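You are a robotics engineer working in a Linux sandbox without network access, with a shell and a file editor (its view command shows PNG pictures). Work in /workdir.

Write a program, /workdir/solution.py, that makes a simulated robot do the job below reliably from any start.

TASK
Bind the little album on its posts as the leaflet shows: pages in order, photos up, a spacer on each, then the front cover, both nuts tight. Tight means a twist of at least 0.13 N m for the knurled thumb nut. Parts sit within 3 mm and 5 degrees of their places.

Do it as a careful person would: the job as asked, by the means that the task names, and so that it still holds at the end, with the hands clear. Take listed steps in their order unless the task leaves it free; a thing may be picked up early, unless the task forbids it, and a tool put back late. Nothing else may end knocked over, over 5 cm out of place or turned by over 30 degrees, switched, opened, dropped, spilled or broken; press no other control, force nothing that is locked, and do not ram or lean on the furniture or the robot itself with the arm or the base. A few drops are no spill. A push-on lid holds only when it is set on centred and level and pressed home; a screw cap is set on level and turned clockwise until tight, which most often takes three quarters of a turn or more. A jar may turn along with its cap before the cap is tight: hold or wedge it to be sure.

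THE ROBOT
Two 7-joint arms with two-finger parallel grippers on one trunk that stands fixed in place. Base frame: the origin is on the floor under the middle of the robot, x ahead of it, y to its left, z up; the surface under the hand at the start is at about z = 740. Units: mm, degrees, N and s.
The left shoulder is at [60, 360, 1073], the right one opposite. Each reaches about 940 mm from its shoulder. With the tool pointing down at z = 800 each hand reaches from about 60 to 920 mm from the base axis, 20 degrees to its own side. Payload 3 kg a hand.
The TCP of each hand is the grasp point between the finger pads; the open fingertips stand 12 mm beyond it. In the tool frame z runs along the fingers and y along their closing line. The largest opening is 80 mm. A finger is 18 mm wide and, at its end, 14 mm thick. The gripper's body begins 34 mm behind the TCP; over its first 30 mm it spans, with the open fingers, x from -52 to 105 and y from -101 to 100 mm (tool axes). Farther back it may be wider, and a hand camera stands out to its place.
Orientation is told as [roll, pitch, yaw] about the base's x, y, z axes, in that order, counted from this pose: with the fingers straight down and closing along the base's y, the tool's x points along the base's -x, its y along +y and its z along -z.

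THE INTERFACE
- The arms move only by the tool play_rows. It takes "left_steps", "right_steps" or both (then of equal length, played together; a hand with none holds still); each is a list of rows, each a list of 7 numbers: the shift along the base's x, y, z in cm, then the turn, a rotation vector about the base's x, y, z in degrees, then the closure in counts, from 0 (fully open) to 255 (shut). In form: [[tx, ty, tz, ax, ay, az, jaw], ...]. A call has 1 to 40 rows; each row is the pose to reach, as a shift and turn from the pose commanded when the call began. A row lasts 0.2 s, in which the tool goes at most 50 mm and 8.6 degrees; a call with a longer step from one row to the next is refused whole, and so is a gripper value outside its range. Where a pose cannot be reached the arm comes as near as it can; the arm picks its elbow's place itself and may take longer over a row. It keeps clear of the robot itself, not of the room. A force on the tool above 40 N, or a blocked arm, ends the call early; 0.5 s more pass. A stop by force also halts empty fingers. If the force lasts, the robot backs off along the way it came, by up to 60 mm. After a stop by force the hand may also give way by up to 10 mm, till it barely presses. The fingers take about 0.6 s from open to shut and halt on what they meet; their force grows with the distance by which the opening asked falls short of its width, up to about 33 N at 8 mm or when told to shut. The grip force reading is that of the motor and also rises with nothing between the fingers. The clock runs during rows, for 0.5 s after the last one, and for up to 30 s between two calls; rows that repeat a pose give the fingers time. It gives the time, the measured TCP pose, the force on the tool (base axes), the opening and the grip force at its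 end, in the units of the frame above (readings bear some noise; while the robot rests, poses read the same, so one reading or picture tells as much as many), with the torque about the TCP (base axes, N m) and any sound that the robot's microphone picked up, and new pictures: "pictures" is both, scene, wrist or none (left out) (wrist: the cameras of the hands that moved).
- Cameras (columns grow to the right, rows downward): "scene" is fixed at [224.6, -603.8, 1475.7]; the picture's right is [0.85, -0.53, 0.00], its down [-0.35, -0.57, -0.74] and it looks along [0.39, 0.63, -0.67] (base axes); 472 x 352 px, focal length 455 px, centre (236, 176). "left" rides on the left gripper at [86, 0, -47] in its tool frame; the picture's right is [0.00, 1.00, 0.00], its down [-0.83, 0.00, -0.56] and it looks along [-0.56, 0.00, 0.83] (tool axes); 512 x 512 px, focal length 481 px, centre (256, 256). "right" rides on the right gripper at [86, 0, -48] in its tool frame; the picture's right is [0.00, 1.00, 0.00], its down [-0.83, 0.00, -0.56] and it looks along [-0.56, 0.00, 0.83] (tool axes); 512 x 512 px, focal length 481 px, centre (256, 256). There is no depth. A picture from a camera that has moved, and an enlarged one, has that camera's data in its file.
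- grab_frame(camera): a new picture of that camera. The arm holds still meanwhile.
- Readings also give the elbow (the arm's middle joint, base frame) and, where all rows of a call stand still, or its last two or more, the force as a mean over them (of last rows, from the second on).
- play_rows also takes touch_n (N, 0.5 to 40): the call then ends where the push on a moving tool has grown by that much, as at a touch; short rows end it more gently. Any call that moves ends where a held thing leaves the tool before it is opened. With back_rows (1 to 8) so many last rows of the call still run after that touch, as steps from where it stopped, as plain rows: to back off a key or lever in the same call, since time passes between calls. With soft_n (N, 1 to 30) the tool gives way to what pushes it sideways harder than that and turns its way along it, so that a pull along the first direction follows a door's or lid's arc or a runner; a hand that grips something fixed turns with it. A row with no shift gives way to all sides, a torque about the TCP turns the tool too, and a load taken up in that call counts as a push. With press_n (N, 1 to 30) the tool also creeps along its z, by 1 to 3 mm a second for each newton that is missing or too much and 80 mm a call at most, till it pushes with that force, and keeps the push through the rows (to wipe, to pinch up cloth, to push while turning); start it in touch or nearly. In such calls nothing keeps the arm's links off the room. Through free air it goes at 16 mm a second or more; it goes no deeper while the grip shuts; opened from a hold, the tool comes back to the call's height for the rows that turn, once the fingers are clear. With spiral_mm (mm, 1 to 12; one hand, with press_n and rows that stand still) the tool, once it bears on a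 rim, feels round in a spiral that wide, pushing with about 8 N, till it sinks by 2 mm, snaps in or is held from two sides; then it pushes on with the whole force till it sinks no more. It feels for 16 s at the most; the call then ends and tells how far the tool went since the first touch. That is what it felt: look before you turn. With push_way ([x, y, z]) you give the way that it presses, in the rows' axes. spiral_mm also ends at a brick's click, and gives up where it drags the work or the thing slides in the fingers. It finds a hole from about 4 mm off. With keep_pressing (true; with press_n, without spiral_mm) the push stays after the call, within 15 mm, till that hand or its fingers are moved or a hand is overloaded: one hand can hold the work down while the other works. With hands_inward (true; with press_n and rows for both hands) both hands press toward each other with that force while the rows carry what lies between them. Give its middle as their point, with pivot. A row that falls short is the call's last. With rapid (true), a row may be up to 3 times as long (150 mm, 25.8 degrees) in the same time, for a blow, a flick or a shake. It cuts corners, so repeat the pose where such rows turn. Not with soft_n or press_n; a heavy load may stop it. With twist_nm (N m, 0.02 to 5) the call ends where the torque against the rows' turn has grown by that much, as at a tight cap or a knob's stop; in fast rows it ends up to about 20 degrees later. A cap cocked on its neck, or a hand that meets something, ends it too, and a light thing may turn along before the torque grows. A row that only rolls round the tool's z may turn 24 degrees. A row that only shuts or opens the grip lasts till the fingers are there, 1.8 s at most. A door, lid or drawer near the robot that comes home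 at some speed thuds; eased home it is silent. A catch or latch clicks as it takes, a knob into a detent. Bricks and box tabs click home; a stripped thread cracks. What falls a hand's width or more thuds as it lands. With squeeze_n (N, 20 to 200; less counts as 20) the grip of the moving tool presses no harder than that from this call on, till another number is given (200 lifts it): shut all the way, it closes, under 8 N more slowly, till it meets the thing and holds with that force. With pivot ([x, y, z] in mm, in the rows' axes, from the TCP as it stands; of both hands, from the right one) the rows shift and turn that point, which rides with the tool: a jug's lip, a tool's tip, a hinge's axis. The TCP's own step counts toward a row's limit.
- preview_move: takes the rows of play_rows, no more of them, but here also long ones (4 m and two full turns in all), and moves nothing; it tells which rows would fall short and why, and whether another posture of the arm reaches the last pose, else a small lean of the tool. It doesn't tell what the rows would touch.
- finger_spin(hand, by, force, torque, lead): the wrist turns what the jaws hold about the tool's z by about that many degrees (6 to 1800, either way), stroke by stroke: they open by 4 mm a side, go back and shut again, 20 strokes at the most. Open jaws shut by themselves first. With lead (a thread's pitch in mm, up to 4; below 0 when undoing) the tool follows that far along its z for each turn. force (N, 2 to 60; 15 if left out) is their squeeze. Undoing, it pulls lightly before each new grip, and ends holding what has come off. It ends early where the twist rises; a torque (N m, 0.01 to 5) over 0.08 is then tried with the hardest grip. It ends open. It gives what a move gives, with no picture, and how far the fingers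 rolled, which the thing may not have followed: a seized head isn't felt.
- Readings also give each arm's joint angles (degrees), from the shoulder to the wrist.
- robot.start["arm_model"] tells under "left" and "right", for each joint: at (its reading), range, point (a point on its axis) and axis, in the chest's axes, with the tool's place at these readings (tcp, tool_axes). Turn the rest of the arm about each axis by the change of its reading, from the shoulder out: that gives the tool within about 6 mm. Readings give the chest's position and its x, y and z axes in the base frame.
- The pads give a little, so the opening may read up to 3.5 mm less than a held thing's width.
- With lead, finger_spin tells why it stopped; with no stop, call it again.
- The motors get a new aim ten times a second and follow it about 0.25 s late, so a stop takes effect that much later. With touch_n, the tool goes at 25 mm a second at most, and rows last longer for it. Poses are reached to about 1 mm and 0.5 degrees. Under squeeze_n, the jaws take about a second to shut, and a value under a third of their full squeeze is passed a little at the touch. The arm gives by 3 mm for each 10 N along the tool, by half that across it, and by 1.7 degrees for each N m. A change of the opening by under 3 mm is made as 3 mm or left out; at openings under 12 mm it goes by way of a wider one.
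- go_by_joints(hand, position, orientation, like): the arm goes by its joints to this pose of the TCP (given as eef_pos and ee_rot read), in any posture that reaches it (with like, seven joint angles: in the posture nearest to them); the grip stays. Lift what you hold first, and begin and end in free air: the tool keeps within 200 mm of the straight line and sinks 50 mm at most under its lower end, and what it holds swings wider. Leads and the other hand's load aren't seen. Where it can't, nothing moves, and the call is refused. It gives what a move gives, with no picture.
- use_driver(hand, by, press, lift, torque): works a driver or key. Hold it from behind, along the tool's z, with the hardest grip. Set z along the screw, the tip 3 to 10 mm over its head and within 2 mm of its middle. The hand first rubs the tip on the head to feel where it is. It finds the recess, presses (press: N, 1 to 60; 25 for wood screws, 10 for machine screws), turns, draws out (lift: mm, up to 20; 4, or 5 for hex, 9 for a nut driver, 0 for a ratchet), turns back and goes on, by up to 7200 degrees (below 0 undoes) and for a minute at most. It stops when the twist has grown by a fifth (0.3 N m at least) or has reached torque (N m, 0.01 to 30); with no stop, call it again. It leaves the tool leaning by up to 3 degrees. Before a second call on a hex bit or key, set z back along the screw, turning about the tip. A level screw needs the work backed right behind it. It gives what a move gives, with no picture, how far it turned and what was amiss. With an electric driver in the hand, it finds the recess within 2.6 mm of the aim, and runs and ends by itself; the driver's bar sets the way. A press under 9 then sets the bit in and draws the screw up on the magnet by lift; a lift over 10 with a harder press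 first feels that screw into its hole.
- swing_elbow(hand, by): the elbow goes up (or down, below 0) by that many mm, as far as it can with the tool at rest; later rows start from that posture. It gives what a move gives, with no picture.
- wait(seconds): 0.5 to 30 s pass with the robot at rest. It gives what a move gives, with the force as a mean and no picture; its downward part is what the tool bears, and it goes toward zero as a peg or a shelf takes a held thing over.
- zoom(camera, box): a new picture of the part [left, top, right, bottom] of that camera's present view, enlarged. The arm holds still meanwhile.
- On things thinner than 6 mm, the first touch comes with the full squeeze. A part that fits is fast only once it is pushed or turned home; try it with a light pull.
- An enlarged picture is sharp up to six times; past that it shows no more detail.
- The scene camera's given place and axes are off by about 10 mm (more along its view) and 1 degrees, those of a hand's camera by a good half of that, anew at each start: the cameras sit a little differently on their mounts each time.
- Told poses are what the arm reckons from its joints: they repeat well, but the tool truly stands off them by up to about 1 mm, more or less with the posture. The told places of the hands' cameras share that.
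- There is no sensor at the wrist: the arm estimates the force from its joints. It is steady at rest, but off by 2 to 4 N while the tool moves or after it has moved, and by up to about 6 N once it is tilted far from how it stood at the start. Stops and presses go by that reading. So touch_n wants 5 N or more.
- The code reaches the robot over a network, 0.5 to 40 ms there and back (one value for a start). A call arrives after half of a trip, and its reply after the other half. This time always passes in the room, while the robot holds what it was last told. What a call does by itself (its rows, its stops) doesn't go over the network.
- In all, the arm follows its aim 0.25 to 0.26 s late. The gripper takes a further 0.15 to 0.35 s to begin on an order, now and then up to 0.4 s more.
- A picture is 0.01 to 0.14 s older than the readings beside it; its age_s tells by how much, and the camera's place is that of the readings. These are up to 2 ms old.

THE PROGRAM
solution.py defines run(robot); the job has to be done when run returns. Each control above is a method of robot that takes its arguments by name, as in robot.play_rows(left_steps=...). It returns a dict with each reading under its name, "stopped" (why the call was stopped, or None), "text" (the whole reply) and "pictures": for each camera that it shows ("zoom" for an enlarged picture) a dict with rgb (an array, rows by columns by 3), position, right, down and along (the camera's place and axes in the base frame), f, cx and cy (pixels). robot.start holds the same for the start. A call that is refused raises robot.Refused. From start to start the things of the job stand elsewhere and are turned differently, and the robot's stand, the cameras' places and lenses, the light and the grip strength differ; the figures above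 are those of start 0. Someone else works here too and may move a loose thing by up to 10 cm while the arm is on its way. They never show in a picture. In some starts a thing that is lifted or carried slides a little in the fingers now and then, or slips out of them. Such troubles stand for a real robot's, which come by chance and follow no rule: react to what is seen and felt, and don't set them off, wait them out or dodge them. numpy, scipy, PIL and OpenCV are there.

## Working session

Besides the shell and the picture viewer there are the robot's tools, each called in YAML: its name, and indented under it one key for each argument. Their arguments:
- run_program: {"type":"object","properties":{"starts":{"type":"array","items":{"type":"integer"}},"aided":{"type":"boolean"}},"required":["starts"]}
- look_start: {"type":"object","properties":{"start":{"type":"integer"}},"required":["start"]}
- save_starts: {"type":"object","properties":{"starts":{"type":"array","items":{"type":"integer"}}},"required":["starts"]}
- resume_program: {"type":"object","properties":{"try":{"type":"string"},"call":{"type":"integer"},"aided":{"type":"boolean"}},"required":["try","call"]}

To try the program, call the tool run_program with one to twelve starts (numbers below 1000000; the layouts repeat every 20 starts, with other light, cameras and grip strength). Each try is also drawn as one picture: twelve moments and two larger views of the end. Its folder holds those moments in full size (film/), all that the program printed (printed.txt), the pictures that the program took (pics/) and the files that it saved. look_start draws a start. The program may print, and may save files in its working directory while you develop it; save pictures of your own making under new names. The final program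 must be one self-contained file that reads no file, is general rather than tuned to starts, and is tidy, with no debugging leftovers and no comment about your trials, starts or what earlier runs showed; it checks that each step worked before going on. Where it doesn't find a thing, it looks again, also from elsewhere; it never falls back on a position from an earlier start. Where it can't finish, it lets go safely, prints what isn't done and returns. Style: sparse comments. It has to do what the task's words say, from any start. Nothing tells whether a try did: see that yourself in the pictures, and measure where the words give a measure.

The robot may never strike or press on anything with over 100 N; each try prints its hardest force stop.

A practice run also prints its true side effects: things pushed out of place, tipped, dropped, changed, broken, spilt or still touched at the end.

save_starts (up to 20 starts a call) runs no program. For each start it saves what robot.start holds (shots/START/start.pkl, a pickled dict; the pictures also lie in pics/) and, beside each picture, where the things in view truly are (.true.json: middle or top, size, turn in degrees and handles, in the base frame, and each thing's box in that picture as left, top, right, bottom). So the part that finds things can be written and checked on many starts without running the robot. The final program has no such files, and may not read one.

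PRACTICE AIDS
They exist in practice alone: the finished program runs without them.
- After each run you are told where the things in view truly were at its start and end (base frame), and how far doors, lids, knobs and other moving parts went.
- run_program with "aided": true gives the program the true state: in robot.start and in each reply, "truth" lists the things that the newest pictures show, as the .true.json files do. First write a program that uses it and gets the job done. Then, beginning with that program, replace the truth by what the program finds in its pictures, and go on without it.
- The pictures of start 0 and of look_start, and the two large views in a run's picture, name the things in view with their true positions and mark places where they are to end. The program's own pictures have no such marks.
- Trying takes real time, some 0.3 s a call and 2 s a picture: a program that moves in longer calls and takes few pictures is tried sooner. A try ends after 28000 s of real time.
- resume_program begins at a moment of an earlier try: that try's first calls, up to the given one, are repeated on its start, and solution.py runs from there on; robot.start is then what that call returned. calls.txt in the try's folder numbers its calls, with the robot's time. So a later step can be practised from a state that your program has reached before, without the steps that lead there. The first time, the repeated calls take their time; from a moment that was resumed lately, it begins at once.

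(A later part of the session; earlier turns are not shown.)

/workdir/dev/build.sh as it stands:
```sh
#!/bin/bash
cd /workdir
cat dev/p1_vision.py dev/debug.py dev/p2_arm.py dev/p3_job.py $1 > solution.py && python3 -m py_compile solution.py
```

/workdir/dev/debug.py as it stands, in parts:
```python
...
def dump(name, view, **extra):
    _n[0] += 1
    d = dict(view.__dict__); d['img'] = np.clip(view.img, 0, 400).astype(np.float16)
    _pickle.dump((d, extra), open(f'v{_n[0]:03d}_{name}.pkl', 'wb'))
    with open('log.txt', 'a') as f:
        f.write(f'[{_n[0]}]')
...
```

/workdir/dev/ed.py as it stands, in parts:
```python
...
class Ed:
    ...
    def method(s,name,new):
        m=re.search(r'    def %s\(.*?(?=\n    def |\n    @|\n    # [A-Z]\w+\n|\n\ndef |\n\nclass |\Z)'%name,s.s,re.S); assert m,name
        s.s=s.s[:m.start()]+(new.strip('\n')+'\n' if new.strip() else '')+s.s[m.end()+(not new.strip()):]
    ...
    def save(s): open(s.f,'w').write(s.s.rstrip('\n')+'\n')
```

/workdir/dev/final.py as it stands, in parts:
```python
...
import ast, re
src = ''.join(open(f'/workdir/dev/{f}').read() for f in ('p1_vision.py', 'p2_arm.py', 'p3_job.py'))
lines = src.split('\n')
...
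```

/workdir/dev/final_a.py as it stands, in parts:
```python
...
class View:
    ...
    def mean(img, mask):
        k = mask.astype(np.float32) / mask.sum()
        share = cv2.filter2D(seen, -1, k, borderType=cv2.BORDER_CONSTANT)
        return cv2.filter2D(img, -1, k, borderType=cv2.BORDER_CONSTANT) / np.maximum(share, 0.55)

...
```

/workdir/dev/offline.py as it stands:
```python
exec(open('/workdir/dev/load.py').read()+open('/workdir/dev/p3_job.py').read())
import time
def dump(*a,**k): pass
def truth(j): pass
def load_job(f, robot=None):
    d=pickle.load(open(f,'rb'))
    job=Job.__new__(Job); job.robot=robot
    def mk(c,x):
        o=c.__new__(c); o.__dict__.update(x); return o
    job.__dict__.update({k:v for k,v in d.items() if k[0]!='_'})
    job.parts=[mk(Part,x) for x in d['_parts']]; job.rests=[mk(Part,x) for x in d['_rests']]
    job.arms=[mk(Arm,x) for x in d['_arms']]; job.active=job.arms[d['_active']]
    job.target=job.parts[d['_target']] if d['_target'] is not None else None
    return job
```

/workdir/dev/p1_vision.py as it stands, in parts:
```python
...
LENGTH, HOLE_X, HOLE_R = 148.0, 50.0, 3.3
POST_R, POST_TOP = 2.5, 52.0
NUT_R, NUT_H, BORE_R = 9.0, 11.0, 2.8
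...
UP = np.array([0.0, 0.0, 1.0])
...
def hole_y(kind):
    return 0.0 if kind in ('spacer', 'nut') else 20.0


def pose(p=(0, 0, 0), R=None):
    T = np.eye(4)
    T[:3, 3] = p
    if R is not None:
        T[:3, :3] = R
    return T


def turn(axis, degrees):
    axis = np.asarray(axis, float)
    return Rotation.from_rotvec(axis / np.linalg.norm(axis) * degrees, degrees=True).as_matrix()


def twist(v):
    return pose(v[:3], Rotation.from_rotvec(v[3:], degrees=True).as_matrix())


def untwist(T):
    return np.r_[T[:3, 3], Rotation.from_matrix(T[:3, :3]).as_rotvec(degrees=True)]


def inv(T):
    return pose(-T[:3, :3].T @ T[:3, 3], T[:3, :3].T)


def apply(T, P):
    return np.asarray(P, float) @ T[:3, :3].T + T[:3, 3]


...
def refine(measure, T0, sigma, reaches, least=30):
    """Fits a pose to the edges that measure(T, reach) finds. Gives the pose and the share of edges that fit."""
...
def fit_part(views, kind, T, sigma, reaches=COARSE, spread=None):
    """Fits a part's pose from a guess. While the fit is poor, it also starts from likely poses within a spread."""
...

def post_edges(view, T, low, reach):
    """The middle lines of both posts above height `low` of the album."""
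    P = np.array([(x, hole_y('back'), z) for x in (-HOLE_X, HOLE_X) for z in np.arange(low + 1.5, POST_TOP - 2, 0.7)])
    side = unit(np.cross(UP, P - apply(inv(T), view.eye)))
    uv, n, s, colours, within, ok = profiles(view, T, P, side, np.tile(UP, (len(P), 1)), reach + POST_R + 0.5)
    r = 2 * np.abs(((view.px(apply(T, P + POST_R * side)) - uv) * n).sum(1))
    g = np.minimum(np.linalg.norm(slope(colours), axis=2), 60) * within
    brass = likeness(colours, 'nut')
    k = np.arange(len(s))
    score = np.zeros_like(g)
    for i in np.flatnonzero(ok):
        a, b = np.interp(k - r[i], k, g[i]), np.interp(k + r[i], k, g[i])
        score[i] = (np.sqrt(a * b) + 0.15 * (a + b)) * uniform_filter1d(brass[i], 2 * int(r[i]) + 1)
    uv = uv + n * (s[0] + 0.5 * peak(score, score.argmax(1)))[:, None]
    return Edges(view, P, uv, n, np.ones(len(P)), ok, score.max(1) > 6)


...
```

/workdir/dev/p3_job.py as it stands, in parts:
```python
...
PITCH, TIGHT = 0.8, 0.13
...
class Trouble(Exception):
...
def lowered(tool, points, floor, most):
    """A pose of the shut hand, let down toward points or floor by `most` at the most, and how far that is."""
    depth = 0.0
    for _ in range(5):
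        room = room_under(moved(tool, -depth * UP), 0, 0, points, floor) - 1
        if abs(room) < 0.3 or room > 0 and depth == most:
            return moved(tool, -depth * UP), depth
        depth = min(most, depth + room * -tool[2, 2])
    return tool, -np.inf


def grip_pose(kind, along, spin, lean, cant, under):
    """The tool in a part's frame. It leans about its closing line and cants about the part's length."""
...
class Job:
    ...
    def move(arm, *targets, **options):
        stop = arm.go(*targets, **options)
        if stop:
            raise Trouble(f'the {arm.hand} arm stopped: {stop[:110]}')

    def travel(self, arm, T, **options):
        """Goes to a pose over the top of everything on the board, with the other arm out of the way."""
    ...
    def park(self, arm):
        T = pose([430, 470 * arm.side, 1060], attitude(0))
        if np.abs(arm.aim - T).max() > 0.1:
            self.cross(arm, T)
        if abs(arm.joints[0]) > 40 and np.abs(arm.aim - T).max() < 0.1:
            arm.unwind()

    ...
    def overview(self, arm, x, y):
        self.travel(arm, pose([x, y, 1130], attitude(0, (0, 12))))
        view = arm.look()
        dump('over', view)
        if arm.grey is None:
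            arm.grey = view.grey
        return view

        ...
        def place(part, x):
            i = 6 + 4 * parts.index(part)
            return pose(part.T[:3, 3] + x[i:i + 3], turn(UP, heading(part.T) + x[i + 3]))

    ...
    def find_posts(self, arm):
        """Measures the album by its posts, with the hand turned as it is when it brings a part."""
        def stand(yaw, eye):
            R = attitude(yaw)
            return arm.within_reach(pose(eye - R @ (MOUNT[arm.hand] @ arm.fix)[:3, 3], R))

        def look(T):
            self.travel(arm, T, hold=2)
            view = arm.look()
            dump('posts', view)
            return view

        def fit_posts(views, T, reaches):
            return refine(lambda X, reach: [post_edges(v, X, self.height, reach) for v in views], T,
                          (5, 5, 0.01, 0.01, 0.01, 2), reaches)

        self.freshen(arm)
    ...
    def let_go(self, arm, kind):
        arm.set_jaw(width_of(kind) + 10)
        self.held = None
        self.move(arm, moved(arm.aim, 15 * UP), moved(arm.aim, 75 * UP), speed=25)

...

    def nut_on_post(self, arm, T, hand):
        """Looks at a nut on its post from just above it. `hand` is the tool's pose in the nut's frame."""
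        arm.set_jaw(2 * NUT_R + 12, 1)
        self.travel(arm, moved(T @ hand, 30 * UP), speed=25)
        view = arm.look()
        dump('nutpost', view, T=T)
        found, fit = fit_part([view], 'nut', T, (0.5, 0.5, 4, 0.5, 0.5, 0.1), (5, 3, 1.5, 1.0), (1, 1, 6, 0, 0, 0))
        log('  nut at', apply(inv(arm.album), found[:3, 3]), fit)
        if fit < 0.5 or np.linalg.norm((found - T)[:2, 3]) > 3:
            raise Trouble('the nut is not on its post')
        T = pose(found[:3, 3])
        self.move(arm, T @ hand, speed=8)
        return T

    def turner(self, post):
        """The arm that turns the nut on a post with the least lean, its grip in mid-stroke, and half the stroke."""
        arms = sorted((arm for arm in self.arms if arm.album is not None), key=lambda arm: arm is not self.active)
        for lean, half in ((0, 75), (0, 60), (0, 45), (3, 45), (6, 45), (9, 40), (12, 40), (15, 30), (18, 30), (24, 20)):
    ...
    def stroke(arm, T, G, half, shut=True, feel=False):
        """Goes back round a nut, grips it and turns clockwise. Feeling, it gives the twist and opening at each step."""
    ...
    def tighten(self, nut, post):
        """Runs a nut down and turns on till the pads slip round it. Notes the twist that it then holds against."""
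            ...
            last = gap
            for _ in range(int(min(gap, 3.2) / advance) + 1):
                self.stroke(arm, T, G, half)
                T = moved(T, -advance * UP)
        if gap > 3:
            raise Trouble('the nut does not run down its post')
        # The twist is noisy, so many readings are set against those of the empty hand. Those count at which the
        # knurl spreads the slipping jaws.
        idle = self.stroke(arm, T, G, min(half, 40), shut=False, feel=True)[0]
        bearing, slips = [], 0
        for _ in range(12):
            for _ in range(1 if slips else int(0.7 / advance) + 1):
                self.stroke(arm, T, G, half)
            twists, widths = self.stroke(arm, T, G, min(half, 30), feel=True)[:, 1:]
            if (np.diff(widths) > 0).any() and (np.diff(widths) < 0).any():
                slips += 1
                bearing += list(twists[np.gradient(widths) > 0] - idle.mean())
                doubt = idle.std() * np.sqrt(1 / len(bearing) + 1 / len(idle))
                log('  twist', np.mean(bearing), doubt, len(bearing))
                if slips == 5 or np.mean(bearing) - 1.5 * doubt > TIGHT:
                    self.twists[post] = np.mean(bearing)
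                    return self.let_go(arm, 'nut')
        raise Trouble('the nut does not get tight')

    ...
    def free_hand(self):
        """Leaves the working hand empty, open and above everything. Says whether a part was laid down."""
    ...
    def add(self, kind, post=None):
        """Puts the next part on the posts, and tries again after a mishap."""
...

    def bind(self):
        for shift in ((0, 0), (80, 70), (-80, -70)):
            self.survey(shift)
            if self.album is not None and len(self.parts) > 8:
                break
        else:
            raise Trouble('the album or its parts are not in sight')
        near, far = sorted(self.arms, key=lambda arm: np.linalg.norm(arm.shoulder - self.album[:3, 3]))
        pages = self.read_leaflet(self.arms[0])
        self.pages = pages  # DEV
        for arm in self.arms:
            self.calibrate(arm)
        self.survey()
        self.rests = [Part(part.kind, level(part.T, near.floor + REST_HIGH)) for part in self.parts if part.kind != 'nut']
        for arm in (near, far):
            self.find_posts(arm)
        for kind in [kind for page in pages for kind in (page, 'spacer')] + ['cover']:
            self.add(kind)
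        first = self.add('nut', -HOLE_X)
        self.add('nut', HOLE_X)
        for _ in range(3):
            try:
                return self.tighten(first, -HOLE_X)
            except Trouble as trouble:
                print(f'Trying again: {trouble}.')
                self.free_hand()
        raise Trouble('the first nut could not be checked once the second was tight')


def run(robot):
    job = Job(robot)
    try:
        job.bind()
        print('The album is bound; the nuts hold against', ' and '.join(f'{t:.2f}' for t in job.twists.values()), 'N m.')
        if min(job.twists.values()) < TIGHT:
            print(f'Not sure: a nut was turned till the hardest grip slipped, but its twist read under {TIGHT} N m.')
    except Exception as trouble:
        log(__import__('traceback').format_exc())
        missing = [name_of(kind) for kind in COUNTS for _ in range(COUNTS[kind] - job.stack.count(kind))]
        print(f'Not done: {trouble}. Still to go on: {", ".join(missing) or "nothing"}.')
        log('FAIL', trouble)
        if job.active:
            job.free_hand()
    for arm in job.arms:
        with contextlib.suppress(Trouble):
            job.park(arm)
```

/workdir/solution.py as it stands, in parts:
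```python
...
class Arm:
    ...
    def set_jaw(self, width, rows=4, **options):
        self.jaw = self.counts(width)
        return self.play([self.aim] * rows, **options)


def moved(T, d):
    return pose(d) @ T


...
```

```bash
cd /workdir; for d in runs/010_start2 runs/011_start2 runs/012_start2 runs/022_start24; do echo "== $d"; cat $d/log.txt $d/printed.txt 2>/dev/null | grep -iE "spin|twist|stroke|tight|stopped" | cut -c1-330 | tail -12; done; cat dev/x3.py | head -70
```

```text
== runs/010_start2
0.13 the twist at the wrist rose to the torque asked for 2.0 2 [] ([(-52.0, [808.0, 819.0])], [])
0.2 the twist at the wrist rose to the torque asked for 164.0 5 [] ([(-56.0, [808.0, 819.0])], [])
== runs/011_start2
0.1 stopped in row 2 (right hand): the torque grew by the amount asked; the commanded pose is  -0.9 -0.04 [-64.0]
0.13 stopped in row 2 (right hand): the torque grew by the amount asked; the commanded pose is  -1.1 -0.1 [-64.0]
0.16 stopped in row 4 (right hand): the torque grew by the amount asked; the commanded pose is  -4.8 0.16 [-64.0]
0.2 stopped in row 3 (right hand): the torque grew by the amount asked; the commanded pose is  -1.4 -0.01 [-64.0]
0.25 stopped in row 17 (right hand): the torque grew by the amount asked; the commanded pose is -24.2 0.15 [-65.0]
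== runs/012_start2
== runs/022_start24

def run(robot):
    job = Job(robot)
    job.survey()
    near, far = sorted(job.arms, key=lambda arm: np.linalg.norm(arm.shoulder - job.album[:3, 3]))
    for arm in job.arms:
        job.calibrate(arm)
    job.survey()
    job.rests = [Part(part.kind, level(part.T, near.floor + REST_HIGH)) for part in job.parts if part.kind != 'nut']
    for arm in (near, far):
        job.find_posts(arm)
    def nuts(tag):
        r = robot.grab_frame(camera=job.active.hand)
        log(tag, [{k: v for k, v in q.items() if k != 'box'} for q in r.get('truth', []) if 'nut' in q['name']])
    job.height = 42.0
    rng = np.random.default_rng(int(job.album[0, 3] * 100))
    for post in (-HOLE_X, HOLE_X):
        nut = min((p for p in job.parts if p.kind == 'nut'), key=lambda p: p.T[0, 3])
        job.target = nut
        arm = near
        G = grip_pose('nut', 0, -30 * arm.side, -22, 0, -3)
        job.approach(arm, nut, G, 30); job.pick(arm, nut)
        R = turn(UP, -30 * arm.side) @ turn([0, 1, 0], 42) @ DOWN
        X = pose(nut.T[:3, 3] + [-15, 0, 19], R)
        lift = max(0, 1 - room_under(X, 18, 30, job.obstacles(arm, nut), arm.floor))
        job.move(arm, moved(arm.aim, 50 * UP), moved(X, 60 * UP), moved(X, (10 + lift) * UP))
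        arm.go(moved(X, lift * UP), speed=4, touch_n=6)
        job.let_go(arm, 'nut'); nuts('laid %.1f' % lift)
        job.search(nut, post)
        if post > 0:
            for a in job.arms:
                if a.album is not None:
                    a.album = moved(a.album, [1.6, -1.2, 0])
        try:
            job.add('nut', post)
        except Trouble as t:
            log('FAIL', t)
        nuts('end')
    job.park(job.active)
    for arm in job.arms:
        job.travel(arm, pose([430, 470 * arm.side, 1060], attitude(0)))
        log(arm.hand, arm.joints)
        arm.unwind()
_tighten = Job.tighten
def _t(self, nut, post):
    arm, G, half = self.turner(post)
    advance, end = PITCH * half / 180, pose(R=turn(UP, -half)) @ G
    T = pose(np.r_[apply(arm.album, [post, hole_y('back'), 0])[:2], nut.T[2, 3]])
    T = self.nut_on_post(arm, T, end)
    for _ in range(8):
        self.stroke(arm, T, G, half); T = moved(T, -advance * UP)
    T = self.nut_on_post(arm, T, end)
    self.let_go(arm, 'nut')
Job.tighten = _t
```

```bash
cd /workdir; cat > /tmp/tw.py <<'EOF'
import re,glob,sys,numpy as np
np.set_printoptions(precision=2,suppress=True,linewidth=200)
for f in sorted(glob.glob(sys.argv[1])):
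    s=open(f).read()
    for block in s.split('  strokes ')[1:]:
        idle=None; R=[]
        for m in re.finditer(r'stroke (\d+) [\d.]+ \[[^\]]*\] ([\d.-]+) [\d.]+ \[([^\]]*)\] \[([^\]]*)\]',block):
            t,w=(np.array(m.group(k).split(),float) for k in (3,4))
            if w.mean()>22: idle=t; continue
            g=float(m.group(2)); t,w=t[1:]-idle.mean(),w[1:]
            if (np.diff(w)>0).any() and (np.diff(w)<0).any(): R.append((t,w))
        if not R: continue
        t=np.concatenate([r[0] for r in R]); w=np.concatenate([r[1] for r in R]); gr=np.concatenate([np.gradient(r[1]) for r in R])
        # phase from a sinusoid fit of the width
        ph=[]
        for tt,ww in R:
            a=np.linspace(0,60,len(tt)+1)[1:]*2*np.pi/45
            c=np.linalg.lstsq(np.c_[np.ones_like(a),np.cos(a),np.sin(a)],ww,rcond=None)[0]
            ph.append((a-np.arctan2(c[2],c[1])-np.pi)%(2*np.pi))
        ph=np.concatenate(ph)
        bins=[t[(ph>=k*np.pi/4)&(ph<(k+1)*np.pi/4)].mean() for k in range(8)]
        print(f.split('/')[1],block.split('\n')[0][:9],'grip',g,'n',len(R),'idle %.2f sd %.2f'%(idle.mean(),idle.std()),'rise %.2f'%t[gr>0].mean(),'all %.2f'%t.mean(),np.array(bins))
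EOF
python3 /tmp/tw.py 'runs/02[3-9]*/log.txt'
```

```text
023_start25 right 75  grip 26.5 n 5 idle 0.06 sd 0.08 rise 0.14 all 0.02 [ 0.17  0.16  0.11  0.08 -0.01 -0.01 -0.06 -0.07]
023_start25 right 75  grip 26.9 n 1 idle 0.05 sd 0.08 rise 0.20 all 0.09 [ 0.17  0.23  0.18 -0.02  0.01  0.12 -0.13 -0.  ]
023_start25 right 75  grip 27.0 n 3 idle 0.02 sd 0.09 rise 0.17 all 0.10 [ 0.22  0.24  0.16  0.09  0.1   0.04 -0.04  0.08]
023_start30 right 75  grip 32.9 n 1 idle 0.12 sd 0.10 rise 0.20 all 0.14 [ 0.28  0.24  0.12  0.22  0.16 -0.08 -0.11  0.11]
023_start30 right 75  grip 33.3 n 1 idle 0.12 sd 0.13 rise 0.25 all 0.08 [ 0.19  0.31  0.25  0.07  0.05  0.01 -0.03 -0.08]
023_start30 right 75  grip 32.7 n 1 idle 0.14 sd 0.09 rise 0.22 all 0.07 [ 0.24  0.29  0.14  0.11 -0.04  0.02 -0.11  0.07]
023_start31 left 75 [ grip 28.6 n 1 idle 0.02 sd 0.04 rise 0.16 all 0.09 [ 0.13  0.17  0.15  0.18  0.09  0.04 -0.03 -0.1 ]
023_start31 right 75  grip 27.6 n 1 idle 0.13 sd 0.06 rise 0.17 all 0.11 [ 0.16  0.1   0.22  0.21  0.06  0.02 -0.05  0.01]
023_start31 left 75 [ grip 28.5 n 1 idle 0.01 sd 0.05 rise 0.22 all 0.17 [0.24 0.26 0.17 0.14 0.14 0.11 0.04 0.12]
023_start32 right 75  grip 21.0 n 1 idle 0.01 sd 0.07 rise 0.20 all 0.09 [ 0.22  0.18  0.22  0.12  0.02  0.01  0.01 -0.05]
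023_start32 right 75  grip 21.1 n 2 idle -0.01 sd 0.06 rise 0.17 all 0.09 [ 0.17  0.16  0.16  0.13  0.1   0.07 -0.03  0.04]
023_start32 right 75  grip 21.1 n 5 idle -0.01 sd 0.05 rise 0.14 all 0.07 [ 0.13  0.14  0.12  0.07 -0.   -0.02 -0.    0.  ]
```

```bash
cd /workdir; cat > /tmp/e5.py <<'EOF'
import sys; sys.path.insert(0,'dev'); from ed import Ed
e=Ed('p1_vision.py')
e.sub('''def post_edges(view, T, low, reach):
    """The middle lines of both posts above height `low` of the album."""
    P = np.array([(x, hole_y('back'), z) for x in (-HOLE_X, HOLE_X) for z in np.arange(low + 1.5, POST_TOP - 2, 0.7)])
''','''def post_edges(view, T, posts, low, reach):
    """The middle lines of posts above height `low` of the album."""
    P = np.array([(x, hole_y('back'), z) for x in posts for z in np.arange(low + 1.5, POST_TOP - 2, 0.7)])
''')
e.save()
e=Ed('p3_job.py')
e.sub('''        """Measures the album by its posts, with the hand turned as it is when it brings a part."""
''','''        """Measures the album by its bare posts, with the hand turned as it is when it brings a part."""
''')
e.sub("""            return refine(lambda X, reach: [post_edges(v, X, self.height, reach) for v in views], T,
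                          (5, 5, 0.01, 0.01, 0.01, 2), reaches)
""","""            posts = [x for x in (-HOLE_X, HOLE_X) if x not in self.twists]
            return refine(lambda X, reach: [post_edges(v, X, posts, self.height, reach) for v in views], T,
                          (5, 5, 0.01, 0.01, 0.01, 2 if len(posts) > 1 else 0.01), reaches, 15 * len(posts))
""")
e.sub("""        for _ in range(5):
            self.move(arm, moved(aim, 6 * UP), speed=10, hold=0)
            self.move(arm, aim, speed=3)
            miss = np.linalg.norm((apply(arm.tool, holes) - apply(target, holes))[:, :2], axis=1).max()
            if miss < close:
                break
            aim = aim @ twist(0.5 * untwist(inv(arm.tool) @ target))
        log('  home', _, miss)
""","""        for tries in range(12):
            self.move(arm, moved(aim, 6 * UP), speed=10, hold=0)
            self.move(arm, aim, speed=3)
            miss = np.linalg.norm((apply(arm.tool, holes) - apply(target, holes))[:, :2], axis=1).max()
            log('    try', (apply(arm.tool, holes) - apply(target, holes)).ravel(), (aim - target)[:3, 3])
            if miss < close + 0.03 * tries:
                break
            aim = aim @ twist(0.5 * untwist(inv(arm.tool) @ target))
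        log('  home', tries, miss, arm.joints)
""")
e.method('nut_on_post', '''    def nut_on_post(self, arm, T, hand):
        """Looks at a nut on its post, if need be from two sides. `hand` is the tool's pose in the nut's frame."""
        arm.set_jaw(2 * NUT_R + 12, 1)
        views = []
        for side, loose in ((0, 0.5), (40, 3)):
            self.travel(arm, moved(T @ pose(R=turn(UP, side)) @ hand, 30 * UP), speed=25)
            views.append(arm.look())
            dump('nutpost', views[-1], T=T)
            found, fit = fit_part(views, 'nut', T, (loose, loose, 4, 0.5, 0.5, 0.1), (5, 3, 1.5, 1.0),
                                  (2 * loose, 2 * loose, 6, 0, 0, 0))
            log('  nut at', apply(inv(arm.album), found[:3, 3]), fit)
            if fit > 0.5 and np.linalg.norm((found - T)[:2, 3]) < 2.5 + loose:
                T = pose(found[:3, 3])
                self.move(arm, T @ hand, speed=8)
                return T
        raise Trouble('the nut is not on its post')
''')
e.sub("""        idle = self.stroke(arm, T, G, min(half, 40), shut=False, feel=True)[0]
        bearing, slips = [], 0
        for _ in range(12):
            for _ in range(1 if slips else int(0.7 / advance) + 1):
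                self.stroke(arm, T, G, half)
            twists, widths = self.stroke(arm, T, G, min(half, 30), feel=True)[:, 1:]
            if (np.diff(widths) > 0).any() and (np.diff(widths) < 0).any():
                slips += 1
                bearing += list(twists[np.gradient(widths) > 0] - idle.mean())
                doubt = idle.std() * np.sqrt(1 / len(bearing) + 1 / len(idle))
                log('  twist', np.mean(bearing), doubt, len(bearing))
                if slips == 5 or np.mean(bearing) - 1.5 * doubt > TIGHT:
                    self.twists[post] = np.mean(bearing)
                    return self.let_go(arm, 'nut')
""","""        idle, bearing, slips = [], [], 0
        for _ in range(15):
            for _ in range(1 if slips else int(0.7 / advance) + 1):
                self.stroke(arm, T, G, half)
            twists, widths = self.stroke(arm, T, G, min(half, 30), feel=True)[:, 1:]
            spreading = (np.gradient(widths) > 0) & (widths < widths.max())
            if spreading.any() and (np.diff(widths) < 0).any():
                slips += 1
                bearing += list(twists[spreading])
                idle += list(self.stroke(arm, T, G, min(half, 30), shut=False, feel=True)[0, 1:])
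                self.twists[post] = np.mean(bearing) - np.mean(idle)
                doubt = np.std(idle) * np.sqrt(1 / len(bearing) + 1 / len(idle))
                log('  twist', self.twists[post], doubt, len(bearing))
                if slips == 8 or self.twists[post] - 1.5 * doubt > TIGHT:
                    return self.let_go(arm, 'nut')
""")
e.sub("""        for kind in [kind for page in pages for kind in (page, 'spacer')] + ['cover']:
            self.add(kind)
        first = self.add('nut', -HOLE_X)
        self.add('nut', HOLE_X)
        for _ in range(3):
            try:
                return self.tighten(first, -HOLE_X)
            except Trouble as trouble:
                print(f'Trying again: {trouble}.')
                self.free_hand()
        raise Trouble('the first nut could not be checked once the second was tight')
""","""        for page in pages:
            self.add(page)
            self.add('spacer')
        cover = self.add('cover')
        first = self.add('nut', -HOLE_X)
        self.add('nut', HOLE_X)
        self.retighten(first, -HOLE_X)
        self.look_over(cover)
""")
e.sub("""    def bind(self):
""","""    def retighten(self, nut, post):
        for _ in range(3):
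            try:
                return self.tighten(nut, post)
            except Trouble as trouble:
                print(f'Trying again: {trouble}.')
                self.free_hand()
        raise Trouble('the first nut could not be checked once the second was tight')

    def look_over(self, cover):
        \"\"\"Lifts the hand well clear, and checks that the album is still in its place.\"\"\"
        for back in (190, 130):
            view = self.overview(self.active, cover.T[0, 3] - back, cover.T[1, 3])
            T, fit = fit_part([view], 'cover', cover.T, (8, 8, 1, 1, 1, 4))
            log('over', untwist(inv(cover.T) @ T), fit)
            if fit > 0.4 and np.abs(untwist(inv(cover.T) @ T)).max() < 5:
                return
        raise Trouble('the bound album is not seen in its place')

    def bind(self):
""")
e.sub("""        if job.active:
            job.free_hand()
    for arm in job.arms:
        with contextlib.suppress(Trouble):
            job.park(arm)
""","""        if job.active:
            job.free_hand()
            with contextlib.suppress(Trouble):
                job.park(job.active)
""")
e.save()
EOF
python3 /tmp/e5.py; grep -n "post_edges" dev/p*_*.py | grep -v "_v[0-9]\|old" | cut -c1-150; python3 dev/final.py; sed -n '/def tighten/,/def stand_up/p' solution.py; sed -n '/^def run/,$p' solution.py
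```

```text
dev/p1_vision.py:523:def post_edges(view, T, posts, low, reach):
dev/p3_job.py:322:            return refine(lambda X, reach: [post_edges(v, X, posts, self.height, reach) for v in views], T,
1887 lines; over 125 columns: []
    def tighten(self, nut, post):
        """Runs a nut down and turns on till the pads slip round it. Notes the twist that it then holds against."""
        arm, G, half = self.turner(post)
        advance, end = PITCH * half / 180, pose(R=turn(UP, -half)) @ G
        T = pose(np.r_[apply(arm.album, [post, hole_y('back'), 0])[:2], nut.T[2, 3]])
        last = np.inf
        while True:
            nut.T = T = self.nut_on_post(arm, T, end)
            gap = T[2, 3] - arm.album[2, 3] - self.height - 0.4
            if gap < 2 and post not in self.twists:
                self.invert(arm, nut)
                raise Trouble('the nut slid down its post without taking the thread, and was turned over')
            self.twists[post] = 0.0
            if gap < 0.8 or gap > last - 0.5:
                break
            last = gap
            for _ in range(int(min(gap, 3.2) / advance) + 1):
                self.stroke(arm, T, G, half)
                T = moved(T, -advance * UP)
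        if gap > 3:
            raise Trouble('the nut does not run down its post')
        # The twist is noisy, so many readings are set against those of the empty hand. Those count at which the
        # knurl spreads the slipping jaws.
        idle, bearing, slips = [], [], 0
        for _ in range(15):
            for _ in range(1 if slips else int(0.7 / advance) + 1):
                self.stroke(arm, T, G, half)
            twists, widths = self.stroke(arm, T, G, min(half, 30), feel=True)[:, 1:]
            spreading = (np.gradient(widths) > 0) & (widths < widths.max())
            if spreading.any() and (np.diff(widths) < 0).any():
                slips += 1
                bearing += list(twists[spreading])
                idle += list(self.stroke(arm, T, G, min(half, 30), shut=False, feel=True)[0, 1:])
                self.twists[post] = np.mean(bearing) - np.mean(idle)
                doubt = np.std(idle) * np.sqrt(1 / len(bearing) + 1 / len(idle))
                if slips == 8 or self.twists[post] - 1.5 * doubt > TIGHT:
                    return self.let_go(arm, 'nut')
        raise Trouble('the nut does not get tight')

    def stand_up(self, nut):
def run(robot):
    job = Job(robot)
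    try:
        job.bind()
        print('The album is bound; the nuts hold against', ' and '.join(f'{t:.2f}' for t in job.twists.values()), 'N m.')
        if min(job.twists.values()) < TIGHT:
            print(f'Not sure: a nut was turned till the hardest grip slipped, but its twist read under {TIGHT} N m.')
    except Exception as trouble:
        missing = [name_of(kind) for kind in COUNTS for _ in range(COUNTS[kind] - job.stack.count(kind))]
        print(f'Not done: {trouble}. Still to go on: {", ".join(missing) or "nothing"}.')
        if job.active:
            job.free_hand()
            with contextlib.suppress(Trouble):
                job.park(job.active)
```

```bash
cd /workdir; cat > /tmp/e6.py <<'EOF'
import sys; sys.path.insert(0,'dev'); from ed import Ed
e=Ed('p3_job.py')
e.sub("""        idle, bearing, slips = [], [], 0
""","""        idle, slips = [], []
""")
e.sub("""                slips += 1
                bearing += list(twists[spreading])
""","""                slips.append(twists[spreading])
                bearing = np.concatenate(slips[-6:])
""")
e.sub("if slips == 8 or","if len(slips) == 8 or")
e.save()
EOF
python3 /tmp/e6.py; python3 dev/final.py; bash dev/build.sh; python3 -m py_compile solution.py; timeout 500 python3 dev/smoke.py 2>&1 | tail -2 | cut -c1-200
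```

```text
1887 lines; over 125 columns: []
shove spacer right -102.754 1 [ 790.28 -185.17  769.42] [ 781.95 -172.7   769.74] 15.0
  shoved [ 781.95 -172.7   769.74] None
```

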